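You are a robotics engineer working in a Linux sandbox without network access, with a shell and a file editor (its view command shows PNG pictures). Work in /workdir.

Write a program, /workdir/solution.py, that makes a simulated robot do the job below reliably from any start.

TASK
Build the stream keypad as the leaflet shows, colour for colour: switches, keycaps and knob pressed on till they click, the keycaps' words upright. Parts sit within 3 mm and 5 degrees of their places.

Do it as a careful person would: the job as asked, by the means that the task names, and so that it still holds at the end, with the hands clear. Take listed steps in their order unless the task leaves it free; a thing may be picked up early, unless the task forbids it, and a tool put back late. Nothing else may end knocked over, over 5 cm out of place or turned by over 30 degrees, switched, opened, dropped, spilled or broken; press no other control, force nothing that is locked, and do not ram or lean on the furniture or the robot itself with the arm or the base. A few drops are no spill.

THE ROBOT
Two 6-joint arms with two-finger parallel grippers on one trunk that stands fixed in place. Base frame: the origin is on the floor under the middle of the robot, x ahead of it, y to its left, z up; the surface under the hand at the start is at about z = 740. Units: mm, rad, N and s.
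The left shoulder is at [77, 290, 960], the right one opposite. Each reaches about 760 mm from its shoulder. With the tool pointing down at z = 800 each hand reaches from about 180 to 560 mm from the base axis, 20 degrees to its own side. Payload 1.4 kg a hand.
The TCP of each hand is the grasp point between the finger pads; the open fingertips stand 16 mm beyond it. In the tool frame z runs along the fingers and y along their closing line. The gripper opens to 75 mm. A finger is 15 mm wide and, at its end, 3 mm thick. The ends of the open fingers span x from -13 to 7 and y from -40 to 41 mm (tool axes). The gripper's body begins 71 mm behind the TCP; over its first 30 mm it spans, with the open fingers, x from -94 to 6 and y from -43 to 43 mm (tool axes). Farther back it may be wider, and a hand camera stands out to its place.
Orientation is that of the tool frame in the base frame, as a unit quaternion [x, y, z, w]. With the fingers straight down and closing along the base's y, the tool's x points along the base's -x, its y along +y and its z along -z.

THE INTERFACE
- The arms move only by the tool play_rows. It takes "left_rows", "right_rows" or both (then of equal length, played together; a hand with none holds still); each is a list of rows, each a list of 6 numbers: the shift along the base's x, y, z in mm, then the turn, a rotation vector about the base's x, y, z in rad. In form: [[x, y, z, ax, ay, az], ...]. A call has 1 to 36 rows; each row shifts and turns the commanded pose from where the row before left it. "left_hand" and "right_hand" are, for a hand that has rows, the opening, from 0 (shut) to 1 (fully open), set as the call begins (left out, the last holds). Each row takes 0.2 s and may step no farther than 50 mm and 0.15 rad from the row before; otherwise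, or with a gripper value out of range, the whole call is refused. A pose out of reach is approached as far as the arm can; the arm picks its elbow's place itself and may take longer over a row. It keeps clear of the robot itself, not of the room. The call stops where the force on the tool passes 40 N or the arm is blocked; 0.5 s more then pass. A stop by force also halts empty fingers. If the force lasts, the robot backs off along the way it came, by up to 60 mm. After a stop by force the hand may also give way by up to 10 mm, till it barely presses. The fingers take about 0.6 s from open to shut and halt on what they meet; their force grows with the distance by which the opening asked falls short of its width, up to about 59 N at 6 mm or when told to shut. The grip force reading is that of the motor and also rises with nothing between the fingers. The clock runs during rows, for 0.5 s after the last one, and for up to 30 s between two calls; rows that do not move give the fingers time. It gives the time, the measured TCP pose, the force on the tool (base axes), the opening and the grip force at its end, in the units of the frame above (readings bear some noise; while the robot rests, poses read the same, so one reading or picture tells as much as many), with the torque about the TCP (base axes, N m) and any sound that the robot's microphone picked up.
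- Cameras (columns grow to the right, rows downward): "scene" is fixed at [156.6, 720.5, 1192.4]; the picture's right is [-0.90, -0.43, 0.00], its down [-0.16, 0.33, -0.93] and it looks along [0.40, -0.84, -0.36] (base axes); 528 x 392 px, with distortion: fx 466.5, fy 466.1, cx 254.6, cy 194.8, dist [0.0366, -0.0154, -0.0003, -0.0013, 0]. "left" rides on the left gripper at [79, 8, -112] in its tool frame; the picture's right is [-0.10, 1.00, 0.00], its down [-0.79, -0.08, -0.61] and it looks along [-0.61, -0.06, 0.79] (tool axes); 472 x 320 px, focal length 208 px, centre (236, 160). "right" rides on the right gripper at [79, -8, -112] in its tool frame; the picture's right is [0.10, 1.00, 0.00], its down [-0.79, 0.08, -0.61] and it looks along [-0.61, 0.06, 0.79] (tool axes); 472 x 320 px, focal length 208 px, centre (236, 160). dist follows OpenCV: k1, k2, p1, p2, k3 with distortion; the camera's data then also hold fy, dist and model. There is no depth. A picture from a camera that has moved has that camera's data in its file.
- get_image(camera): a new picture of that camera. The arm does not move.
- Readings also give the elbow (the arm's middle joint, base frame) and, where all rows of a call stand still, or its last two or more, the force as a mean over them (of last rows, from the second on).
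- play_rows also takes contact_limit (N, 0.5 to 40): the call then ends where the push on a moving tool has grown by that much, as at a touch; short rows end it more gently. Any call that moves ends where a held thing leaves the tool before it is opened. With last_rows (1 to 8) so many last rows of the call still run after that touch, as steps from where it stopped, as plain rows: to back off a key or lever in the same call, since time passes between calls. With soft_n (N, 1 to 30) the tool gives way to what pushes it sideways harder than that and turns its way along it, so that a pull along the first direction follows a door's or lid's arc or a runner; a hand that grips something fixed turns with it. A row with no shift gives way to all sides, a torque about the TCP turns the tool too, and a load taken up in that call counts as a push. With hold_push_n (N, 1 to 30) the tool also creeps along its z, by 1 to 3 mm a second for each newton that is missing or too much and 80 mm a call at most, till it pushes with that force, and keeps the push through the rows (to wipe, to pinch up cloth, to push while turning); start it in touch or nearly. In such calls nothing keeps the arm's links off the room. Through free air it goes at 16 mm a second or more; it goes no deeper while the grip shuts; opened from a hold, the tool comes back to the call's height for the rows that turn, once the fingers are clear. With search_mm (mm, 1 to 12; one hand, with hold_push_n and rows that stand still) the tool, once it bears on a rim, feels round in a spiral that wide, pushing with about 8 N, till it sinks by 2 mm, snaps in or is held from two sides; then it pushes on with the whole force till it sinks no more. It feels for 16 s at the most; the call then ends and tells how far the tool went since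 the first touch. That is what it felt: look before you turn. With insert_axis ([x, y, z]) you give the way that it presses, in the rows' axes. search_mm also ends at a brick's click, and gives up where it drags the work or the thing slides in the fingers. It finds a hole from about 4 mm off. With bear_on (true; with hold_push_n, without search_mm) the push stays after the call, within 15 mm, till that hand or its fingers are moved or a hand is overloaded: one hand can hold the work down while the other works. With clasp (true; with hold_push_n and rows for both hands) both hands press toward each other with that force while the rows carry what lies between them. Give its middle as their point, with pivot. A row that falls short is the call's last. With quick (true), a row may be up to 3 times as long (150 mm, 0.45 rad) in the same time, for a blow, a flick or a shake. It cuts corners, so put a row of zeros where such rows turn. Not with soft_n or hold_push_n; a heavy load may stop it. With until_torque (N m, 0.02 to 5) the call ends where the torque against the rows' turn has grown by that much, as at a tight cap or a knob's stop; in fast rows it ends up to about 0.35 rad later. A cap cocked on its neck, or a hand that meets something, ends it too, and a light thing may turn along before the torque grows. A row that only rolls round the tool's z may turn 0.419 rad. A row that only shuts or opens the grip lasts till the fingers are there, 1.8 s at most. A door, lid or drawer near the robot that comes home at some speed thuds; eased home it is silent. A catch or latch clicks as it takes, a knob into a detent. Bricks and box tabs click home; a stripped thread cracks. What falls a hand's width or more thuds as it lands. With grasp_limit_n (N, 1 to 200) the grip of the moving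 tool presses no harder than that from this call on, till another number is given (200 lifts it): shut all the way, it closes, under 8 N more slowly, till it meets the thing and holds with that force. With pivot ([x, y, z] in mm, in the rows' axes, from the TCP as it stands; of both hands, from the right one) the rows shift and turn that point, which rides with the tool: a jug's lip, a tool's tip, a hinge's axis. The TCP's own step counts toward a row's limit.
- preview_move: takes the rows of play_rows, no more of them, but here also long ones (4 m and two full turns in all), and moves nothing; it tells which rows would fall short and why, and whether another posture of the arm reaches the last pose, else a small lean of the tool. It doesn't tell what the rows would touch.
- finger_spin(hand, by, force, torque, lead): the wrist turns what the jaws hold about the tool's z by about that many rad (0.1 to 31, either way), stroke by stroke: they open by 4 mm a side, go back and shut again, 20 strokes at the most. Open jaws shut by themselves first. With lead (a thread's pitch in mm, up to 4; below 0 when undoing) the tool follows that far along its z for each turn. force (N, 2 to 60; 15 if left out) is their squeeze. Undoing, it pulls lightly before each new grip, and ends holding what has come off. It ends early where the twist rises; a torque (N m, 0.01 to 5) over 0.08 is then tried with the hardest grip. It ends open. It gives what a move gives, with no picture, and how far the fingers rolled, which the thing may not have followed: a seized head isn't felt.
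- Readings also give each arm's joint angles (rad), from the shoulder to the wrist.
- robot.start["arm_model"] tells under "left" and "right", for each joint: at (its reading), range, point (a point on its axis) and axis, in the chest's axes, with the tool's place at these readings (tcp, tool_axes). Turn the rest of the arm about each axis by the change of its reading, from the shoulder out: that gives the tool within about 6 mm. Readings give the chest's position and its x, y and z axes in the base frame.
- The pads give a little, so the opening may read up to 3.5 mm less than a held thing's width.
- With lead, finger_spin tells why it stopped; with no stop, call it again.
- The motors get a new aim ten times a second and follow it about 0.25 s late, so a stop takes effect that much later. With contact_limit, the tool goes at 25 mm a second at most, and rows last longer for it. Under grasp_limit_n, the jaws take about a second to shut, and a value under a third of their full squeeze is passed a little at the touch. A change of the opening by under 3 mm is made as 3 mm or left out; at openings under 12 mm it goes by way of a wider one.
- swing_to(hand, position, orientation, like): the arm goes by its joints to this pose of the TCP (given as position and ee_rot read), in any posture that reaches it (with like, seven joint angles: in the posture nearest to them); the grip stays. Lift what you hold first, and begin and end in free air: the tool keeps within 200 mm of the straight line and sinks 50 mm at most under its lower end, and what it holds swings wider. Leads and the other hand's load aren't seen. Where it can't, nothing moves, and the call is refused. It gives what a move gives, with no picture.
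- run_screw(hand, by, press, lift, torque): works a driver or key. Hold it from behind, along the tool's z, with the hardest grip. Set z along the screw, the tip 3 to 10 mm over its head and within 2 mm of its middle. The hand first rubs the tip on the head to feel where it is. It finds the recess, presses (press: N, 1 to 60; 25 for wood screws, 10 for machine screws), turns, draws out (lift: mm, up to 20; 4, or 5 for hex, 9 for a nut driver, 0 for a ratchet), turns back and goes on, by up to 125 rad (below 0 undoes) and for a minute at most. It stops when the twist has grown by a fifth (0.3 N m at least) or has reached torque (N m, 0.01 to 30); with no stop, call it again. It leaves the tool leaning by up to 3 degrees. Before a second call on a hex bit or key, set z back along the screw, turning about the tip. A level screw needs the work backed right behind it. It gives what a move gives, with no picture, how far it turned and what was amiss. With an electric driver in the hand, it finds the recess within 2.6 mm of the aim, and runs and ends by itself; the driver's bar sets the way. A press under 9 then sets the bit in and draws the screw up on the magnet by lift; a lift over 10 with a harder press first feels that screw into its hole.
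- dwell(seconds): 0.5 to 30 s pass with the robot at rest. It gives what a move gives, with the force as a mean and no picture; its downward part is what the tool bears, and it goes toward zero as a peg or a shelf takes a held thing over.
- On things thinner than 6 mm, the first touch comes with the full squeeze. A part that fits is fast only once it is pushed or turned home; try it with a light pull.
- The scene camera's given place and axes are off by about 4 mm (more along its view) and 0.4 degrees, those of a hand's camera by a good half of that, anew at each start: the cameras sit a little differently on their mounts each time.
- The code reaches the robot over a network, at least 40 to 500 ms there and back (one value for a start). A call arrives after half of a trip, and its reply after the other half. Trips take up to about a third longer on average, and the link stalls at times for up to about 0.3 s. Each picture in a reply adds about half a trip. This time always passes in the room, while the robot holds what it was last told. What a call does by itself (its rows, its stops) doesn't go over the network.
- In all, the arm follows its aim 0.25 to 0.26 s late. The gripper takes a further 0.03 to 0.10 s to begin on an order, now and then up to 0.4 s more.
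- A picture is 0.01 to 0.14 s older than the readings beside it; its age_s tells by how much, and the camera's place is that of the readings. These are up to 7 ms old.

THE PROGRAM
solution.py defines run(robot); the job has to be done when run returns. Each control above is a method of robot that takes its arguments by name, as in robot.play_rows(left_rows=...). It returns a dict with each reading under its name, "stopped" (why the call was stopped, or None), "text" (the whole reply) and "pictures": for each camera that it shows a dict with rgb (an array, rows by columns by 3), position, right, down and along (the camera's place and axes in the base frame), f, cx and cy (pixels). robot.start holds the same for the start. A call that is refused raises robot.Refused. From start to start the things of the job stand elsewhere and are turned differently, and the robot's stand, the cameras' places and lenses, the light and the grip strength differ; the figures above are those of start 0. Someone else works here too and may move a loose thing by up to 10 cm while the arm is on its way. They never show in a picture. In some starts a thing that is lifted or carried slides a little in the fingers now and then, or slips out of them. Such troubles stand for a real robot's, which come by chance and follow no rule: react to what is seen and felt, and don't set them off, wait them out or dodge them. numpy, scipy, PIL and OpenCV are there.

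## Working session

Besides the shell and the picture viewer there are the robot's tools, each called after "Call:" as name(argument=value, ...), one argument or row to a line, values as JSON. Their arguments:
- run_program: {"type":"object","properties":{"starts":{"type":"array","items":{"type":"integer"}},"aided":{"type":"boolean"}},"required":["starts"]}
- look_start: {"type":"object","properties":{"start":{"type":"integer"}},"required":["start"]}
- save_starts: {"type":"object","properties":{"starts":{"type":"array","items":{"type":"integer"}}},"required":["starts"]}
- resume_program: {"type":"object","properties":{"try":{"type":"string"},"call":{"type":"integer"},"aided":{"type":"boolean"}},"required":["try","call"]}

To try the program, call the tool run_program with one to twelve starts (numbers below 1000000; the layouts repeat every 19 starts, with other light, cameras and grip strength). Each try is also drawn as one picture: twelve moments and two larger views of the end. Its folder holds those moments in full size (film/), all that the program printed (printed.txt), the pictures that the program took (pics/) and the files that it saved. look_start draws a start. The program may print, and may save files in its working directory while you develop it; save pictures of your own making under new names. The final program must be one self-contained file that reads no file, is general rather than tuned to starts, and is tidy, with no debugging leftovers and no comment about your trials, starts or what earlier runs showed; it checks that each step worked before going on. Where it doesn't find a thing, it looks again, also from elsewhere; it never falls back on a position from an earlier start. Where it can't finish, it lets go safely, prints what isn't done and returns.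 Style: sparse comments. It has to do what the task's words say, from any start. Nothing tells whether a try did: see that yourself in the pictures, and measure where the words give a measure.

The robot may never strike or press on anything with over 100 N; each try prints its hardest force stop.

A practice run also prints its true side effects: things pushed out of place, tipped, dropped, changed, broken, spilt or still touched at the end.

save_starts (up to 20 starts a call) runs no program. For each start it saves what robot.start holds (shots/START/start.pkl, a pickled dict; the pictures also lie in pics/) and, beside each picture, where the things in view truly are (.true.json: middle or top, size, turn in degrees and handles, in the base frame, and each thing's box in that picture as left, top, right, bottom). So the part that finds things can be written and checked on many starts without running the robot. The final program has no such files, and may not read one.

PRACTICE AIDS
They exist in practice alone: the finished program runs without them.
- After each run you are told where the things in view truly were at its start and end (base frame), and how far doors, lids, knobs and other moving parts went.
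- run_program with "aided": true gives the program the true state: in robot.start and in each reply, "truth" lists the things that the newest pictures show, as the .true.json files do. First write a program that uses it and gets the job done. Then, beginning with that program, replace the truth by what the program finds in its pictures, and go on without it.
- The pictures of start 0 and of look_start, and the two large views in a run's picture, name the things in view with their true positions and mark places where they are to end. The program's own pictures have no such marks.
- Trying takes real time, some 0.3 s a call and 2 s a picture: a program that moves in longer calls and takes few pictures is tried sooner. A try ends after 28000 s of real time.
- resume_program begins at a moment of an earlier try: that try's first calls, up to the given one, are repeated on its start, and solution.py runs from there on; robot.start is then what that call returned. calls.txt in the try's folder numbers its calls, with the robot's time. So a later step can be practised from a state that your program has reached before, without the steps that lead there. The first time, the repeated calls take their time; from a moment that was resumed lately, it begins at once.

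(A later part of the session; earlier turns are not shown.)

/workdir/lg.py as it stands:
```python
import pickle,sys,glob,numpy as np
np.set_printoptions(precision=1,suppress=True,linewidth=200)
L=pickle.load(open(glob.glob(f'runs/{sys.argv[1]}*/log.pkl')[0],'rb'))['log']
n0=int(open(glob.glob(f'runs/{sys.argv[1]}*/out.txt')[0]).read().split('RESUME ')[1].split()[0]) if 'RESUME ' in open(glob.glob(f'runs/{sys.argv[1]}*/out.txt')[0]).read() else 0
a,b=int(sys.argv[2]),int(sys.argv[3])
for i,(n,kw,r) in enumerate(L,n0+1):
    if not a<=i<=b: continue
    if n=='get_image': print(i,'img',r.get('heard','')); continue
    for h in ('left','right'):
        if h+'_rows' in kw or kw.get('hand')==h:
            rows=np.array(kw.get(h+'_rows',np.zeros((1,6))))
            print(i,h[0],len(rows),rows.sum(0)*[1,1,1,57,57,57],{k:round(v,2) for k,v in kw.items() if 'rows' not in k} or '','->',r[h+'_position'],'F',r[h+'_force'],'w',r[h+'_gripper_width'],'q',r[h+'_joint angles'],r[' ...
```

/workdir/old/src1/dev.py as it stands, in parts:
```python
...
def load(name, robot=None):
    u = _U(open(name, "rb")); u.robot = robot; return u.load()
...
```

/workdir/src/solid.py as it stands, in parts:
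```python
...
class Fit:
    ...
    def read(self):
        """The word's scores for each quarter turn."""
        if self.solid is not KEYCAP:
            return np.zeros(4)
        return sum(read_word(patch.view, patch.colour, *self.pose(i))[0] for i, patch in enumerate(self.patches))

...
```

```bash
cd /workdir && cat > t22.py <<'E'
import glob,re,sys
for f in sorted(sum([glob.glob(f'runs/{r}*/out.txt') for r in sys.argv[2:]],[])):
    L=open(f).read().split('\n'); plan=None
    for i,l in enumerate(L):
        if ' plan ' in l: plan=l
        if '  gripped' in l and plan and sys.argv[1] in plan:
            nxt=L[i+1:i+9]
            hold=[x for x in nxt if '  hold ' in x]
            bad=[x for x in nxt if 'STOP' in x or 'missed' in x]
            at=[x for x in L[i-3:i] if 'at part' in x][-1:]
            m=re.search(r'plan (\w+) (\w+) cost \S+ (\w+) (direct|via).*tool z (\[.*?\])',plan)
            print(f.split('/')[1],l.split()[0],m[1],m[3],m[4],m[5],'w',l.split()[2],l[l.index('['):],hold and re.search(r'hold (\[.*?\])',hold[0])[1],at and re.search(r'(\[.*?\])',at[0])[1],'BAD' if bad else '')
E
python3 t22.py keycap 047 048 | cut -c1-200
```

```text
047_start0 453 white left direct [-0.1 -0.3 -1. ] w 16.5 [-0.2  0.   3.8] [ 1.9  0.4 19. ] [0.9 0.2 0.6] 
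047_start0 521 green left via [ 0.5 -0.  -0.8] w 16.8 [-3.1  3.1  2.8] [ 2.2  0.2 18.8] [-0.4  1.6 -0.6] 
047_start0 545 green left direct [ 0.4 -0.4 -0.8] w 16.5 [-1.2  0.5  3.1] [ 6.4 -0.3 19.1] [ 1.1 -1.3  1.3] 
047_start0 576 orange right direct [-0.2  0.2 -1. ] w 16.5 [-1.1 -0.1  3. ] [ 2.2 -0.2 18.1] [ 1.   0.6 -0.3] 
047_start0 600 orange left direct [ 0.2 -0.2 -1. ] w 16.8 [-0.3 -0.8  4.1] [ 2.1 -0.6 17.8] [ 0.1 -0.5 -0.2] 
047_start0 631 red right direct [ 0.2 -0.2 -1. ] w 16.5 [-0.1  0.6  3.7] [ 2.5 -0.  18.3] [-0.6 -0.3 -0.3] 
047_start0 662 blue left via [ 0.4  0.3 -0.9] w 15.8 [-1.3 -1.1  3.5] [-3.9  0.8 20.5] [-2.2  0.8 -1.6] 
047_start0 688 blue right direct [ 0.2  0.2 -1. ] w 16.5 [-0.1  0.2  3.6] [ 4.3  0.1 18.5] [1.3 1.3 0.9] 
047_start0 723 yellow left direct [ 0.5 -0.3 -0.8] w 16.8 [ 0.4 -0.4  3. ] [ 4.5 -0.1 17. ] [ 0.1  0.5 -0.8] 
047_start12 391 white left direct [ 0.2 -0.2 -1. ] w 16.9 [-0.2 -0.5  4.7] [ 4.1 -0.1 19.2] [ 0.8 -0.3  1.1] 
047_start12 422 green left direct [ 0.5 -0.4 -0.8] w 16.9 [-0.6 -0.   3.1] [ 1.7 -0.2 22.7] [-0.3 -1.6  1.2] BAD
047_start12 448 green left direct [-0.2 -0.2 -1. ] w 17.4 [ 0.3 -0.3  3.7] [ 4.4 -0.1 18.4] [0.1 0.1 0.3] 
047_start12 478 green left direct [ 0.2 -0.2 -1. ] w 17.4 [-1.1  0.2  3.1] [ 3.5 -0.1 17.5] [-0.3  0.3 -0.7] 
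047_start12 501 green left direct [ 0.7 -0.2 -0.7] w 17.4 [-0.6 -1.1  2.7] [ 5.6 -0.4 18.3] [ 1.  -0.8  0.8] 
047_start12 530 green left via [ 0.1  0.1 -1. ] w 16.9 [-0.4 -0.3  3.2] [ 1.8 -0.  18. ] [-0.2 -0.2 -0.2] 
047_start12 558 green left direct [ 0.6 -0.2 -0.7] w 17.4 [-0.2 -0.6  1.8] [ 3.  -0.4 19.1] [-0.1 -0.1  0.1] 
047_start12 589 green left via [ 0.1  0.1 -1. ] w 17.2 [-0.1 -0.5  3.8] [ 2.5 -0.1 18.9] [ 0.5 -0.   0.8] 
047_start12 619 green left direct [ 0.2 -0.2 -1. ] w 17.2 [-0.9 -0.1  3.4] [ 3.9 -0.1 18.3] [-0.1 -0.2  0.1] 
047_start12 642 green left direct [ 0.5  0.1 -0.8] w 0.0 [-1.  -0.3  2.2] [] [ 0.6 -0.4  1.1] BAD
047_start12 665 green left direct [ 0.3 -0.1 -1. ] w 17.2 [-0.8 -0.4  3.7] [ 4.9  0.1 18.9] [ 0.4 -0.6  0.8] 
047_start12 686 green left direct [ 0.6 -0.1 -0.8] w 17.4 [-0.6 -0.3  2.9] [ 0.7 -0.1 18.6] [-0.3  0.2 -0.3] 
047_start12 715 green left direct [ 0.2 -0.2 -1. ] w 17.2 [-0.3 -0.5  2.8] [ 4.8 -0.2 18.3] [ 0.9 -0.   0.1] 
047_start12 746 green left direct [ 0.2 -0.2 -1. ] w 17.4 [-0.9  0.1  3.3] [ 4.3 -0.1 18.8] [ 0.5 -0.1  0.6] 
047_start12 769 green left direct [ 0.5  0.1 -0.8] w 0.0 [-0.4 -0.6  1.8] [] [0.7 0.1 0.6] BAD
047_start12 784 orange left direct [ 0.3 -0.3 -0.9] w 15.9 [-1.2 -0.6  3.8] [ 9.5 -0.1 19.2] [-0.1  0.5 -0.6] 
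047_start12 817 red right direct [ 0.5 -0.1 -0.8] w 16.9 [-0.3  0.8  2.8] [ 5.8  0.2 18.5] [0.4 0.2 0.5] 
047_start12 866 blue left via [ 0.1 -0.1 -1. ] w 16.9 [ 0.3 -0.6  4.5] [ 3.  -0.1 18. ] [ 0.4 -0.9  0.4] 
047_start12 891 blue right direct [ 0.2 -0.2 -1. ] w 16.9 [-0.1  0.8  2.7] [ 2.5  0.1 17.2] [ 0.4  0.2 -0.5] 
047_start12 943 yellow right via [ 0.1  0.1 -1. ] w 16.9 [0.6 1.3 4.4] [ 0.8 -0.2 18.3] [0.2 0.4 0.8] 
047_start12 965 yellow right direct [ 0.2  0.2 -1. ] w 16.9 [-0.3  0.2  2.7] [ 2.9 -0.1 18.5] [0.1 0.4 0.2] 
047_start2 65 red right via [ 0.1  0.6 -0.8] w 16.9 [-6.  -1.2  2.2] [ 4.2  0.1 17.4] [-0.6  0.2 -0.9] 
047_start2 449 white left direct [ 0.1 -0.3 -1. ] w 16.7 [-0.2 -0.2  3.4] [ 2.6  0.1 18.3] [0.3 0.5 0.2] 
047_start2 482 green right direct [ 0.6  0.3 -0.8] w 16.7 [-0.5  0.6  2.3] [ 5.5  0.1 18.4] [0.5 0.3 0.8] 
047_start2 531 orange left via [ 0.  0. -1.] w 16.7 [ 3.4 -0.3  3.7] [ 0.5 -0.4 17.6] [0.3 0.3 0.2] 
047_start2 555 orange left direct [ 0.3 -0.1 -1. ] w 16.5 [-0.7 -0.4  3.5] [ 2.9 -0.4 18.6] [-0.1  0.2  0.3] 
047_start2 585 red left direct [ 0.2 -0.2 -1. ] w 16.9 [-0.6  0.2  2.6] [ 2.4 -0.2 17.4] [ 0.4 -0.2  0.3] 
047_start2 635 blue left direct [ 0.1  0.3 -1. ] w 16.7 [-1.2 -0.2  3.2] [ 1.9 -0.1 17.6] [-0.4 -0.3 -0.1] 
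047_start2 679 yellow left direct [ 0.7 -0.4 -0.7] w 16.9 [ 0.2 -0.6  2.1] [-5.4 -0.2 23.7] [-0.9  0.1 -1.1] 
047_start2 767 yellow right via [ 0.2  0.7 -0.7] w 17.2 [-0.   0.4  2.1] [ 1.7  0.  11. ] [-0.2 -0.4 -0.2] 
047_start2 792 yellow right via [ 0.2 -0.4 -0.9] w 16.9 [-0.8 -0.1  2.8] [ 6.   0.3 15. ] [-0.   0.7  1. ] 
047_start2 817 yellow left direct [ 0.3 -0.1 -1. ] w 16.7 [ 0.1 -1.   4.4] [ 3.2 -0.2 18.2] [ 0.6 -0.2 -0.1] 
048_start11 416 white right via [ 0.5  0.1 -0.8] w 17.0 [-0.3  0.9  3.6] [ 5.2  0.1 17.7] [0.  0.9 0.1] 
048_start11 438 white right direct [ 0.3  0.1 -1. ] w 17.0 [-0.1  0.6  2.9] [ 3.5 -0.2 18. ] [0.3 0.9 0.1] 
048_start11 488 green left direct [-0.3 -0.3 -0.9] w 17.0 [-0.1 -0.3  3. ] [ 3.8 -0.1 18.7] [ 0.4 -0.4  0.6] 
048_start11 523 orange left direct [ 0.1 -0.4 -0.9] w 16.8 [-1.1  0.5  3. ] [ 4.6 -0.3 18.2] [-0.  -0.2  0.8] 
048_start11 560 red left direct [ 0.2 -0.4 -0.9] w 17.0 [-0.1 -0.6  3.5] [ 3.9 -0.2 18.3] [0.1 0.3 0.5] 
048_start11 592 blue left via [ 0.  0. -1.] w 17.0 [ 0.1 -0.8  4.2] [ 0.   0.1 16.6] [-0.1 -0.   0.1] 
048_start11 616 blue left direct [ 0.3 -0.1 -1. ] w 17.0 [ 0.3 -0.5  4. ] [ 2.9 -0.2 18.1] [ 0.6 -0.2  0.2] 
048_start11 651 yellow left direct [-0.   0.2 -1. ] w 17.0 [-1.5 -0.2  3. ] [ 1.1 -0.4 18.1] [-0.5 -0.1  0.1] 
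048_start20 34 green right via [ 0.2 -0.  -1. ] w 16.5 [0.7 1.1 3.7] [ 1.3 -0.1 17.6] [ 0.1  0.  -0.3] 
048_start20 485 white left via [ 0.4 -0.2 -0.9] w 16.5 [-0.3 -0.3  3. ] [ 0.2 -0.3 21.3] [0.7 0.  0.6] BAD
048_start20 513 white right via [ 0.7 -0.  -0.8] w 16.7 [-0.5  0.6  3.9] [ 6.3  0.  16.6] [0.7 0.3 0.8] 
048_start20 536 white left direct [ 0.2 -0.2 -1. ] w 16.7 [-0.1 -0.4  4. ] [ 2.2 -0.2 18.7] [ 0.4 -0.2  0.7] 
048_start20 567 green left direct [ 0.2 -0.2 -1. ] w 16.7 [-1.4  0.7  3.6] [ 2.5 -0.2 18.4] [0.4 0.3 0.2] 
048_start20 599 orange left direct [ 0.2 -0.3 -1. ] w 16.7 [-0.3 -0.4  3.4] [ 3.  -0.4 18.2] [ 0.2 -0.  -0. ] 
048_start20 634 red right via [ 0.5  0.2 -0.8] w 16.5 [-2.7 -0.4  2.5] [ 5.2  0.2 17.6] [ 0.1 -0.2 -0.7] 
048_start20 657 red left direct [ 0.2  0.2 -1. ] w 16.7 [ 0.2 -0.9  3.7] [ 2.8 -0.  18.6] [-0.2 -0.5  0.5] 
048_start20 687 blue left via [ 0.3 -0.  -1. ] w 16.7 [-0.4 -0.5  2.9] [-3.5  0.2 20.2] [-0.8  1.  -0.3] BAD
048_start20 706 blue left via [ 0.4 -0.  -0.9] w 16.7 [ 0.  -0.5  3.8] [-0.7  0.4 20.3] [ 0.1  0.7 -0.2] BAD
048_start20 725 blue left via [ 0.3  0.  -1. ] w 16.7 [ 0.1 -0.5  3.1] [-1.1  0.3 19.6] [ 0.5 -0.1  0.4] BAD
048_start20 744 blue left via [ 0.1 -0.3 -0.9] w 16.5 [-0.  -0.3  2.1] [-2.6  0.  19.2] [0.  1.  0.3] 
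048_start20 766 blue left direct [ 0.3 -0.1 -1. ] w 16.5 [-0.8 -0.4  3.3] [ 2.9 -0.3 18.8] [ 0.  -0.5  0.4] 
048_start20 798 yellow left via [ 0.  0. -1.] w 16.7 [-1.7 -0.3  1.4] [-1.6  0.  15.5] [-0.7  0.6  0.3] 
048_start20 820 yellow left direct [ 0.3 -0.1 -1. ] w 16.5 [-0.5 -0.2  3.3] [ 2.9 -0.3 18.8] [ 0.7 -0.5  0.8] 
048_start22 427 white left direct [ 0.2  0.2 -1. ] w 16.8 [-0.3 -0.4  3.6] [-0.4 -0.3 17.9] [-0.9 -0.8 -1.3] 
048_start22 461 green left via [-0.  -0.2 -1. ] w 16.6 [-2.4  2.4  3. ] [ 1.1 -0.1 17.1] [-0.5 -0.7  0.2] 
048_start22 483 green left direct [ 0.3 -0.1 -1. ] w 16.2 [-0.1 -0.6  3.1] [ 4.1  0.1 18.9] [ 1.  -0.3  0.8] 
048_start22 513 orange left via [ 0.  0. -1.] w 16.6 [-0.1 -0.3  3.6] [ 0.1 -0.1 17.5] [1.4 0.1 0.3] 
048_start22 535 orange left direct [ 0.3 -0.  -1. ] w 16.6 [-0.6 -0.2  1.9] [ 2.   0.1 18. ] [-0.6  0.7 -0.6] 
048_start22 571 red left direct [ 0.3  0.  -1. ] w 16.5 [-0.1 -0.6  2.5] [ 3.2  0.2 18.9] [-0.5  0.1  0.9] 
048_start22 605 blue right direct [ 0.3  0.  -1. ] w 16.6 [-1.1  0.1  3.9] [ 3.   0.1 17.9] [ 0.1  0.1 -0. ] 
048_start22 638 yellow left direct [ 0.  -0.3 -1. ] w 16.6 [ 0.3 -0.7  4.1] [ 2.4  0.2 18.6] [ 0.2 -0.1  1. ] 
048_start24 35 white left via [-0.1 -0.1 -1. ] w 16.7 [ 2.  -1.6  4.6] [ 1.   0.2 18. ] [0.1 0.  0.6] 
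048_start26 566 white left direct [ 0.3  0.1 -1. ] w 16.7 [ 0.  -0.6  1.6] [ 2.8 -0.2 18.1] [ 0.1  0.  -0.4] 
048_start26 604 green right via [ 0.4 -0.4 -0.8] w 16.7 [-2.2 -0.2  1.8] [ 4.3 -0.3 19.8] [-0.7  1.1  0.9] 
048_start26 626 green left direct [ 0.2 -0.2 -1. ] w 16.7 [-0.5  0.3  3.6] [ 1.6 -0.2 18.3] [-0.1  0.6 -0.5] 
048_start26 655 orange left via [-0.1 -0.1 -1. ] w 16.7 [ 1.4 -1.3  4.2] [-0.3 -0.1 17.3] [0.5 0.1 0.2] 
048_start26 681 orange left direct [ 0.2 -0.2 -1. ] w 16.7 [-0.2 -0.4  3.6] [ 2.8 -0.3 17.7] [-0.2 -1.4  0.1] 
048_start26 720 red right direct [-0.2  0.4 -0.9] w 16.7 [-0.1  0.3  2.3] [ 7.6 -0.2 17.2] [0.6 0.2 0.5] 
048_start26 756 blue left direct [-0.3 -0.3 -0.9] w 17.1 [-1.5  0.9  2.4] [ 2.2 -0.2 17.7] [0.4 1.3 0.5] 
048_start26 800 yellow left via [ 0.3  0.1 -1. ] w 16.4 [-0.3 -0.1  2. ] [ 1.9 -0.2 19.7] [-1.3  0.4  0.8] 
048_start26 825 yellow right direct [ 0.2  0.2 -1. ] w 16.7 [0.2 0.6 3.8] [ 2.9 -0.1 17.9] [ 1.   0.5 -0.2] 
048_start29 40 orange right via [ 0.4  0.  -0.9] w 16.7 [-0.9 -0.6  1.8] [ 5.5  0.3 16.4] [-0.3 -0.2 -0.8] 
```

```bash
cd /workdir && sed -n 40,83p src/kin.py | head -5; grep -n "TIP\b" src/*.py | head -3; cat > t22.py <<'E'
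import glob,re,sys,pickle,numpy as np
np.set_printoptions(precision=1,suppress=True)
rows=[]
for f in sorted(sum([glob.glob(f'runs/{r}*/log.pkl') for r in sys.argv[2:]],[])):
    D=pickle.load(open(f,'rb')); out=open(f.replace('log.pkl','out.txt')).read().split('\n')
    for m in D['metas']:
        if m.get('held') and m['fit'][1]==sys.argv[1]:
            _,_,p,R=m['fit']; n=m['n']
            if R[2,2]<0.9: continue
            # own axes with y along the closing line
            y=m['R'][:,1]*[1,1,0]; y/=np.linalg.norm(y); x=np.cross(y,[0,0,1.0])
            if x@m['R'][:,0]>0: x=-x
            cs=[m['p']+m['R']@[cx,0,16]-p for cx in (5.9,-8)]
            lean=np.degrees(np.arctan2(m['R'][:,2]@x,-m['R'][2,2]))
            low=min(cs,key=lambda c:c[2])
            bad=[int(l.split()[0])-n for l in out if 'slipped out' in l and l.split()[0].isdigit() and 0<int(l.split()[0])-n<14]
            rows.append((low@x,low[2],lean,m['width'],f.split('/')[1],n,bad))
for r in sorted(rows): print('%.1f h %.1f lean %.0f w %.1f %s %d %s'%r)
E
python3 t22.py keycap 04 | awk '{ if (NR<40 || $0 !~ /\[\]/) print NR, $0}'; python3 t22.py keycap 04 | tail -8
```

```text
class Kinematics:
    def __init__(self, model, chest):
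        use = [i for i, r in enumerate(model["range"]) if r[1] > r[0]]
src/edges.py:5:TIP = 14.1
src/edges.py:84:    corners = np.array([(6.5, 7.45, -15), (5.9, 2.7, TIP), (5.9, 0, TIP), (-6.1, 0, TIP), (-31, 0.8, -15)])
src/edges.py:94:    tip = [(5.9, 0, TIP), (5.9, 2.7, TIP), (-6.1, 0, TIP), (-6.1, 2.7, TIP)]
1 -11.4 h -0.2 lean 24 w 16.8 042_start4 686 []
2 -10.5 h 1.3 lean 17 w 16.7 048_start20 688 [1]
3 -10.0 h -0.2 lean 25 w 17.0 042_start4 665 []
4 -8.7 h 2.9 lean 41 w 16.8 042_start4 709 []
5 -8.1 h 1.4 lean 17 w 16.7 048_start20 726 [1]
6 -7.9 h 1.1 lean 25 w 16.7 048_start20 707 [1]
7 -7.6 h 2.2 lean 42 w 16.9 047_start12 423 [2]
8 -7.5 h 2.4 lean 25 w 16.5 048_start20 486 [1]
9 -6.7 h 2.4 lean 0 w 16.8 042_start4 558 []
10 -6.5 h -0.1 lean 17 w 16.8 048_start22 428 []
11 -6.5 h 0.3 lean 9 w 16.7 048_start26 656 []
12 -6.3 h 2.7 lean 0 w 16.8 042_start4 458 []
13 -6.2 h 1.3 lean 0 w 16.8 042_start4 408 []
14 -5.9 h 0.6 lean 0 w 17.0 048_start11 593 []
15 -5.8 h -0.6 lean 34 w 17.4 047_start12 687 []
16 -5.7 h 0.7 lean 17 w 16.7 042_start2 1088 []
17 -5.4 h 1.5 lean 9 w 16.9 047_start12 944 []
18 -5.4 h 1.5 lean 33 w 16.8 042_start4 644 []
19 -5.3 h 1.3 lean 9 w 17.0 048_start11 652 []
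20 -5.1 h 1.2 lean 9 w 16.7 048_start24 36 []
21 -5.1 h 0.4 lean 9 w 16.6 048_start22 462 []
22 -5.0 h 2.0 lean 9 w 16.5 042_start4 899 []
23 -5.0 h 1.3 lean 9 w 16.9 042_start12 1348 []
24 -5.0 h 2.4 lean 17 w 16.4 048_start26 801 []
25 -4.9 h 1.0 lean 17 w 16.7 048_start26 627 []
26 -4.8 h 0.9 lean 9 w 16.5 048_start20 35 []
27 -4.7 h 1.7 lean 17 w 16.5 047_start0 454 []
28 -4.7 h 0.4 lean 33 w 16.8 047_start0 522 []
29 -4.6 h 1.5 lean 17 w 16.8 042_start4 968 []
30 -4.6 h 0.1 lean 17 w 16.7 042_start2 869 []
31 -4.5 h 1.5 lean 17 w 16.7 048_start20 537 []
32 -4.4 h 1.3 lean 9 w 16.9 047_start12 531 []
33 -4.3 h 0.8 lean 17 w 16.6 048_start22 536 []
34 -4.3 h 0.3 lean 17 w 16.7 047_start2 636 []
35 -4.2 h 0.5 lean 41 w 17.4 047_start12 559 []
36 -4.2 h 0.6 lean 17 w 16.8 047_start0 601 []
37 -4.2 h 1.0 lean 17 w 16.5 047_start0 577 []
38 -4.2 h 1.5 lean 17 w 16.6 048_start22 639 []
39 -4.2 h 2.0 lean 17 w 16.9 042_start12 1369 []
113 -1.0 h 4.9 lean 52 w 14.8 042_start12 1272 [1]
7.6 h 1.2 lean -0 w 16.8 042_start4 606 []
7.6 h 1.4 lean -0 w 16.8 042_start4 575 []
7.8 h 1.5 lean -0 w 16.8 042_start4 495 []
8.0 h 1.2 lean -0 w 16.8 042_start4 478 []
8.0 h 1.4 lean -0 w 16.8 042_start4 626 []
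8.0 h 1.5 lean -0 w 16.6 048_start22 514 []
8.5 h 1.5 lean -0 w 16.7 047_start2 532 []
10.0 h -0.8 lean -1 w 17.0 042_start4 803 []
```

```bash
cd /workdir && grep -h -o "passed its limit at [0-9]* N" runs/*/out.txt | sort | uniq -c | sort -k6 -n | tail; grep "passed its limit" runs/04*/out.txt | cut -c1-200; sed -i 's/(5.9,-8)/(5.9,-6.1)/; s/\[cx,0,16\]/[cx,0,14.1]/' t22.py;  python3 t22.py switch 04 | awk '{ if (NR<22 || $0 !~ /\[\]/) print NR, $0}'; python3 t22.py switch 04 | wc -l;  python3 t22.py knob 04 | head -8; python3 t22.py keycap 04 | head -24
```

```text
      7 passed its limit at 40 N
      1 passed its limit at 44 N
      2 passed its limit at 48 N
      1 passed its limit at 229 N
runs/040_start12/out.txt:24 STOP left stopped in row 16 (left hand): the force on the tool passed its limit at 40 N (the readings are from after the stop); the commanded pose is now the measured one [
runs/040_start12/out.txt:30 STOP left stopped in row 10 (left hand): the force on the tool passed its limit at 40 N (the readings are from after the stop); the commanded pose is now the measured one [
runs/040_start12/out.txt:31 STOP left stopped in row 13 (left hand): the force on the tool passed its limit at 40 N (the readings are from after the stop); the commanded pose is now the measured one [
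runs/040_start12/out.txt:35 STOP left stopped in row 11 (left hand): the force on the tool passed its limit at 40 N (the readings are from after the stop); the commanded pose is now the measured one [
runs/040_start12/out.txt:39 STOP left stopped in row 15 (left hand): the force on the tool passed its limit at 44 N (the readings are from after the stop); the commanded pose is now the measured one [
runs/040_start12/out.txt:40 STOP left stopped in row 9 (left hand): the force on the tool passed its limit at 40 N (the readings are from after the stop); the commanded pose is now the measured one [-
runs/040_start12/out.txt:43 STOP left stopped in row 12 (left hand): the force on the tool passed its limit at 40 N (the readings are from after the stop); the commanded pose is now the measured one [
runs/042_start0/out.txt:1300 STOP right stopped in row 1 (right hand): the force on the tool passed its limit at 40 N (the readings are from after the stop); the commanded pose is now the measured one
runs/048_start20/out.txt:727 STOP left stopped in row 3 (left hand): the force on the tool passed its limit at 229 N (the readings are from after the stop); the commanded pose is now the measured one 
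1 -8.3 h 6.6 lean 41 w 14.3 047_start12 343 []
2 -8.3 h 7.9 lean 41 w 13.5 042_start12 1133 []
3 -7.6 h 1.4 lean 9 w 14.5 047_start0 37 []
4 -5.7 h 5.8 lean 9 w 14.3 047_start2 37 []
5 -5.5 h 7.3 lean 17 w 14.3 048_start26 298 []
6 -5.3 h 6.9 lean 9 w 13.2 042_start2 41 []
7 -5.3 h 6.6 lean 17 w 13.2 047_start2 269 []
8 -5.1 h 5.9 lean 17 w 14.3 048_start20 178 []
9 -5.0 h 6.7 lean 17 w 13.2 042_start4 147 []
10 -5.0 h 7.1 lean 17 w 13.2 047_start2 233 []
11 -4.9 h 7.6 lean 17 w 13.2 042_start2 619 []
12 -4.6 h 7.6 lean 17 w 13.2 047_start0 189 []
13 -4.6 h 7.3 lean 17 w 13.2 042_start2 326 []
14 -4.6 h 6.7 lean 17 w 13.8 042_start4 365 []
15 -4.6 h 7.4 lean 17 w 13.2 047_start2 354 []
16 -4.6 h 7.2 lean 17 w 13.2 042_start4 193 []
17 -4.5 h 6.0 lean 25 w 14.3 048_start26 448 []
18 -4.5 h 7.7 lean 17 w 13.2 048_start20 290 []
19 -4.4 h 7.4 lean 17 w 14.3 047_start2 201 []
20 -4.4 h 7.3 lean 17 w 13.2 042_start0 1320 []
21 -4.4 h 6.6 lean 17 w 14.3 048_start26 515 []
64 -2.1 h 6.1 lean 26 w 14.3 042_start12 678 [2]
77
-5.4 h 6.1 lean 9 w 21.1 048_start11 682 []
-4.9 h 4.7 lean 17 w 21.1 042_start2 1278 []
-4.7 h 5.7 lean 17 w 21.1 047_start0 758 []
-4.4 h 7.7 lean 17 w 21.3 042_start12 1422 []
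-3.9 h 6.3 lean 17 w 21.1 047_start12 1010 []
-3.8 h 7.3 lean 17 w 21.1 042_start0 1650 []
-3.7 h 6.3 lean 25 w 21.1 048_start20 856 []
-3.7 h 6.6 lean 17 w 21.1 048_start11 706 []
-12.2 h 1.5 lean 24 w 16.8 042_start4 686 []
-11.1 h 3.2 lean 17 w 16.7 048_start20 688 [1]
-10.8 h 1.5 lean 25 w 17.0 042_start4 665 []
-10.0 h 4.3 lean 41 w 16.8 042_start4 709 []
-8.9 h 3.6 lean 42 w 16.9 047_start12 423 [2]
-8.7 h 2.8 lean 25 w 16.7 048_start20 707 [1]
-8.6 h 3.2 lean 17 w 16.7 048_start20 726 [1]
-8.3 h 4.1 lean 25 w 16.5 048_start20 486 [1]
-7.1 h 1.8 lean 17 w 16.8 048_start22 428 []
-6.8 h 1.0 lean 34 w 17.4 047_start12 687 []
-6.8 h 2.2 lean 9 w 16.7 048_start26 656 []
-6.7 h 4.3 lean 0 w 16.8 042_start4 558 []
-6.4 h 3.1 lean 33 w 16.8 042_start4 644 []
-6.3 h 4.6 lean 0 w 16.8 042_start4 458 []
-6.2 h 3.2 lean 0 w 16.8 042_start4 408 []
-6.2 h 2.5 lean 17 w 16.7 042_start2 1088 []
-5.9 h 2.5 lean 0 w 17.0 048_start11 593 []
-5.7 h 3.4 lean 9 w 16.9 047_start12 944 []
-5.7 h 1.9 lean 33 w 16.8 047_start0 522 []
-5.6 h 3.2 lean 9 w 17.0 048_start11 652 []
-5.5 h 4.2 lean 17 w 16.4 048_start26 801 []
-5.5 h 1.9 lean 41 w 17.4 047_start12 559 []
-5.5 h 2.8 lean 17 w 16.7 048_start26 627 []
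-5.4 h 3.1 lean 9 w 16.7 048_start24 36 []
```

```bash
cd /workdir && sed -n '1,75p' runs/048_start29/out.txt | cut -c1-230 | grep -v "sighted\|noted\|track"; python3 lg.py 048_start29 58 66 | cut -c1-300
```

```text
22 find plate 0.85 [616.2 126.6 757. ] [ -0.    0.  -90.2] False [([617.0, 130.0, 759.0], -90.0, 0)]
22 find plate 0.85 [616.2 126.5 757. ] [ -0.    0.  -90.2] False [([617.0, 130.0, 759.0], -90.0, 0)]
22 CKPT start 22 cpu 12
22 case goal [429.8  87.9  -1.6] from [525.1 126.8  -1.6] [('orange', array([395., 126., 749.]))]
25   seen orange keycap left [389.3 128.6 749. ] areas [474.] gains [1218.] margin 119 [ 0.9 -0.   0.3  0. ] | ERR [-15.8   0.5   0.5] dyaw -0 tilt 0/0
27   seen orange keycap left [390.2 129.  749. ] areas [473. 406.] gains [1236. 1123.] margin 110 [ 1.8 -0.   0.8 -0. ] | ERR [-14.5   0.6   0.5] dyaw -0 tilt 0/0
27 plan orange keycap cost 4.0 right via rest opening 27.5 hold [ 6.   0.  17.6] tool z [ 0.4  0.  -0.9] yaw 1
32   hover 24 [  0.3  -5.2 -10. ] [-3.6 -5.7  1.2]
34   hover 18 [1.5 1.4 3.9] [0.  0.9 2.5]
36   hover 18 [0.7 0.6 2.1] [-0.6  1.1  1.3]
38   hover 18 [0.  0.4 1.1] [-0.7  0.4  1.5]
39   at part [-0.3 -0.2 -0.8] [-0.3  0.2  0.7]
40   gripped 16.7 [-0.9 -0.6  1.8]
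41   hold [ 5.5  0.3 16.4] planned [ 6.   0.  17.6] turn [-0.  -0.3  0.1] {'board': (237, 188), 'case': (38, 3)}
41   lost orange [404.7 127.8 749. ]
42 put [340.2  40.2 758.5] tool z [-0.2  0.2 -1. ] part z [-0.1  0.1  1. ]
47   put at [ 0.5 -0.2  0.3] [-0.7 -0.3  4. ]
53 post grip left cost 0.7 [525.4 221.9 786.5] lean 15
53 post grip right cost 0.1 [522.1  37.3 788.4] lean 24
57   hover 18 [-1.5 -0.7 -1.2] [-0.3  0.4  1.2]
59   hover 12 [0.9 0.4 0.1] [ 0.7 -0.8  1.2]
60   at part [-1.   0.2 -0.6] [-0.3 -0.2  1.4]
61 post 4.6 [-0.5  1.1 -0.9] [ 0.7 -0.4  3.7]
64 STOP left stopped in row 9 (left hand): the held thing left the tool; the commanded pose is now the measured one [ 0.3 -0.1  0. ]
64 TROUBLE the left arm was stopped on its way ['    arm.go(path + [end], opening=opening)', '    raise Trouble("the %s arm was stopped on its way" % self.name)']
70 case goal [429.1  88.2  -1.6] from [524.3 127.4  -1.6] []
73   refit {'board': (204, 101), 'case': (204, 8)}
73   refitted {'board': (210, 109), 'case': (211, 15)}
73 post grip left cost 0.7 [525.1 222.8 786.5] lean 15
73 post grip right cost 0.1 [522.1  38.2 788.4] lean 24
75   refit {'board': (217, 109), 'case': (231, 5)}
75   refitted {'board': (205, 94), 'case': (229, 38)}
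77   refit {'board': (258, 134), 'case': (236, 11)}
77   refitted {'board': (250, 133), 'case': (234, 39)}
77 TROUBLE the case is no longer where it was ['    seen(self.bench.look(arm, (8, 5, 3, 2)))', '    raise Trouble("the case is no longer where it was")']
80 case goal [429.3  88.1  -1.6] from [457.1 227.5  -1.3] [('yellow', array([443., 342., 749.]))]
82   refit {'board': (148, 60), 'case': (147, 53)}
82   refitted {'board': (147, 69), 'case': (158, 69)}
82   seen yellow switch left [441.  340.2 749. ] areas [125.] gains [519.] margin 11  | ERR [-17.2   1.4   0.4] dyaw 1 tilt 0/0
84   refit {'board': (128, 61), 'case': (38, 10)}
84   refitted {'board': (127, 69), 'case': (29, 3)}
84   seen yellow switch left [447.2 334.  757.4] areas [121. -54.] gains [ 655. -154.] margin 21  | ERR [-11.4   3.8  -0.6] dyaw 37 tilt 97/0
87   refit {'board': (194, 83), 'case': (128, 42)}
87   refitted {'board': (194, 82), 'case': (128, 41)}
58 l 13 [ 0.7  1.2 -5.5  0.1 -0.2  0.3]  -> [528.1, 226.1, 799.3] F [0.7, -0.8, 1.2] w 24.3 q [0.155, 0.846, 0.0, 1.339, 0.689, 1.569, 0.01]  
59 img 
60 l 13 [ -0.9  -0.1 -12.    0.   -0.1   0. ]  -> [526.1, 225.8, 786.8] F [-0.3, -0.2, 1.4] w 24.3 q [0.157, 0.862, 0.0, 1.361, 0.651, 1.569, 0.01]  
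61 l 4 [0. 0. 0. 0. 0. 0.] {'left_hand': 0.0} -> [526.6, 226.7, 786.5] F [1.4, -1.1, 4.5] w 4.6 q [0.155, 0.862, 0.0, 1.363, 0.648, 1.573, 0.007]  
62 r 23 [ 264.3  419.3 -121.1    6.6  -22.    37.2] {'right_hand': 0.32} -> [510.6, 43.0, 832.4] F [-4.7, -3.5, 0.3] w 25.7 q [0.654, 1.173, 0.0, 0.604, 0.974, 1.576, -0.037]  
63 img 
64 l 14 [-265.3  151.8  166.6    1.    13.2    9.7]  -> [361.1, 357.9, 911.5] F [0.3, -0.1, 0.0] w 0.0 q [-0.169, 0.234, 0.0, 1.826, 0.984, 1.559, -0.199] stopped in row 9 (left hand): the held thing left the tool; the commanded pose is now the measured one 
65 l 4 [0. 0. 0. 0. 0. 0.] {'left_hand': 0.08} -> [361.2, 357.8, 911.5] F [-0.1, 0.3, 0.1] w 6.0 q [-0.168, 0.234, 0.0, 1.826, 0.984, 1.559, -0.199]  
66 l 8 [ 2.2 -1.6 34.1  0.9 -1.5  0.3]  -> [360.7, 356.5, 936.3] F [0.7, 0.4, -1.8] w 6.0 q [-0.162, 0.206, 0.0, 1.758, 1.07, 1.564, -0.192]  
```

```bash
cd /workdir && for s in 11 20 26 22; do echo == $s; grep -B9 -A1 "missed its post" runs/048_start$s/out.txt | cut -c1-200 | head -14; done; grep -h " post [0-9]" runs/04[278]*/out.txt | cut -c1-150
```

```text
== 11
25 post grip left cost 0.3 [631.7  55.3 788. ] lean 36
25 post grip right cost 0.7 [ 624.3 -130.2  786.6] lean 30
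29   hover 18 [ -5.1   1.  -10.2] [-5.1  1.6  1.8]
31   hover 12 [ 2.9 -1.3  3.9] [ 0.1 -0.2  2. ]
33   hover 12 [-0.5  0.7 -1.6] [-1.2  0.1  1.3]
35   hover 12 [ 1.  -1.2  2.4] [-0.9  0.3  1.4]
37   hover 12 [ 0.5 -0.1  0.2] [ 0.5 -0.9  2.3]
38   at part [-1.2  0.6 -1.9] [-1.6  1.1  1.3]
39 post 11.3 [-1.5  0.1 -2.3] [-7.6  2.4  2.1]
39 TROUBLE the left hand missed its post on the case ['    self.drag_case(goal)', '    raise Trouble("the %s hand missed its post on the case" % arm.name)']
42 case goal [511.2  20.2   1.5] from [631.5 -33.9   1.5] []
== 20
54   hover 12 [-4.5  0.3 -6.1] [-5.3 -0.5  0.4]
56   hover 12 [ 2.7 -0.5  2.9] [ 1.3 -0.1  2.3]
58   hover 12 [ 0.3 -0.1  0.6] [-1.5  0.6  1.9]
59   at part [1.1 0.3 2.2] [-0.5 -0.5  2.2]
60 post 4.6 [1.3 1.2 1.5] [ 0.2 -0.1  3.4]
64   hover 18 [ 0.8 -0.4 -3.8] [0.8 0.6 1.3]
66   hover 12 [0.5 0.5 0.7] [-0.8 -0.3  1.7]
67   at part [-0.6 -0.8 -1. ] [-0.2  0.7  1.8]
68 post 11.3 [-1.2 -0.5 -2.9] [-4.9 -2.4  2.4]
68 TROUBLE the right hand missed its post on the case ['    self.drag_case(goal)', '    raise Trouble("the %s hand missed its post on the case" % arm.name)']
74 case goal [512.8  32.6  -1.6] from [623.3 133.1  -1.6] []
== 26
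83   hover 12 [ 1.   0.6 -0.3] [ 0.  -0.2  1.9]
84   at part [-0.2 -0.9 -0.8] [-1.7 -0.6  2.1]
85 post 4.7 [ 0.7  1.  -1.3] [-4.4  0.9  3. ]
89   hover 18 [-1.4  1.2 -3.1] [1.  1.8 0.8]
91   hover 12 [ 0.2 -0.4  1.1] [-2.2 -1.5  1.7]
93   hover 12 [-0.9 -0.1 -1.1] [-0.5 -0.7  1.7]
94   at part [2.2 0.3 2.4] [-0.2 -0.2  2.2]
95   at part [-0.2 -1.  -2.3] [1.  0.3 2.6]
96 post 11.2 [-0.2  0.3 -2.4] [1.5 1.4 3.4]
96 TROUBLE the right hand missed its post on the case ['    self.drag_case(goal)', '    raise Trouble("the %s hand missed its post on the case" % arm.name)']
102 case goal [525.6  -6.7  -1.6] from [637.2  32.2  -1.6] []
== 22
69 post 4.3 [1.8 0.7 0.5] [-1.3 -0.   2.7]
83 post 0.0 [ 3.5  0.8 10.1] [-1.6 -0.2  1.3]
105 post 4.3 [-0.5  1.2 -1. ] [-3.2  1.1  3. ]
120 post 5.3 [-3.5 -0.9 -1.2] [-1.8  0.2  3.8]
38 post 4.4 [1.3 0.7 1.3] [-1.6  0.3  2.6]
47 post 5.5 [-2.2 -0.6 -0.5] [-1.4 -0.   4.2]
96 post 4.6 [ 1.4  0.8 -1.3] [ 1.6 -0.5  3.4]
107 post 5.5 [0.  0.3 0.2] [-5.2 -1.9  3.6]
35 post 4.5 [ 0.7  1.1 -0.4] [-1.9  0.3  3. ]
48 post 5.2 [-0.   0.4  0. ] [-2.7 -1.1  3.1]
60 post 4.3 [-1.   1.8 -1.1] [-5.6  1.9  2.5]
74 post 5.3 [0.8 0.3 2.3] [-3.8 -0.4  2.5]
35 post 11.5 [-0.2 -0.2 -1.7] [ 1.  -0.9  3.8]
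52 post 5.5 [ 0.  -0.3 -0.6] [ 0.2 -0.6  4.1]
65 post 4.3 [-0.3 -0.8 -0.3] [-2.9 -0.4  2.7]
39 post 4.2 [ 0.1  1.3 -0.3] [-4.3  0.4  2.1]
49 post 5.5 [ 0.6  0.8 -0.9] [-0.1  0.8  2.6]
86 post 4.6 [1.7 1.1 0.7] [ 1.9 -0.9  4.6]
95 post 5.5 [0.7 1.2 0.3] [0.8 1.3 3.7]
39 post 11.3 [-1.5  0.1 -2.3] [-7.6  2.4  2.1]
58 post 5.5 [ 0.8 -0.6  1. ] [-2.   0.1  2.4]
69 post 4.3 [ 0.7 -0.6  0.1] [-0.7  0.4  3. ]
60 post 4.6 [1.3 1.2 1.5] [ 0.2 -0.1  3.4]
68 post 11.3 [-1.2 -0.5 -2.9] [-4.9 -2.4  2.4]
91 post 4.6 [-0.1  1.4 -1.3] [ 0.2 -0.4  3. ]
99 post 5.4 [0.5 0.5 0.3] [-0.9 -0.   3.1]
35 post 4.3 [ 0.6  1.3 -1.2] [ 2.2 -1.1  3.9]
49 post 5.3 [ 0.3  0.7 -0.6] [1.8 1.6 4.2]
90 post 4.1 [0.2 1.1 0.2] [-1.4  0.3  2.9]
104 post 5.4 [ 0.   0.5 -0.2] [-6.2 -1.6  1.9]
85 post 4.7 [ 0.7  1.  -1.3] [-4.4  0.9  3. ]
96 post 11.2 [-0.2  0.3 -2.4] [1.5 1.4 3.4]
117 post 4.7 [ 0.4  1.4 -0.9] [-0.7 -0.2  2.8]
127 post 5.3 [0.6 1.  0.1] [-7.9 -2.6  2.4]
61 post 4.6 [-0.5  1.1 -0.9] [ 0.7 -0.4  3.7]
127 post 4.4 [ 1.1 -1.   1.2] [-0.4 -0.6  2.9]
137 post 0.0 [-0.8 -0.9 -1.8] [-2.2 -1.8  1.5]
155 post 4.3 [3.1 0.2 1.9] [-0.5 -0.6  3. ]
```

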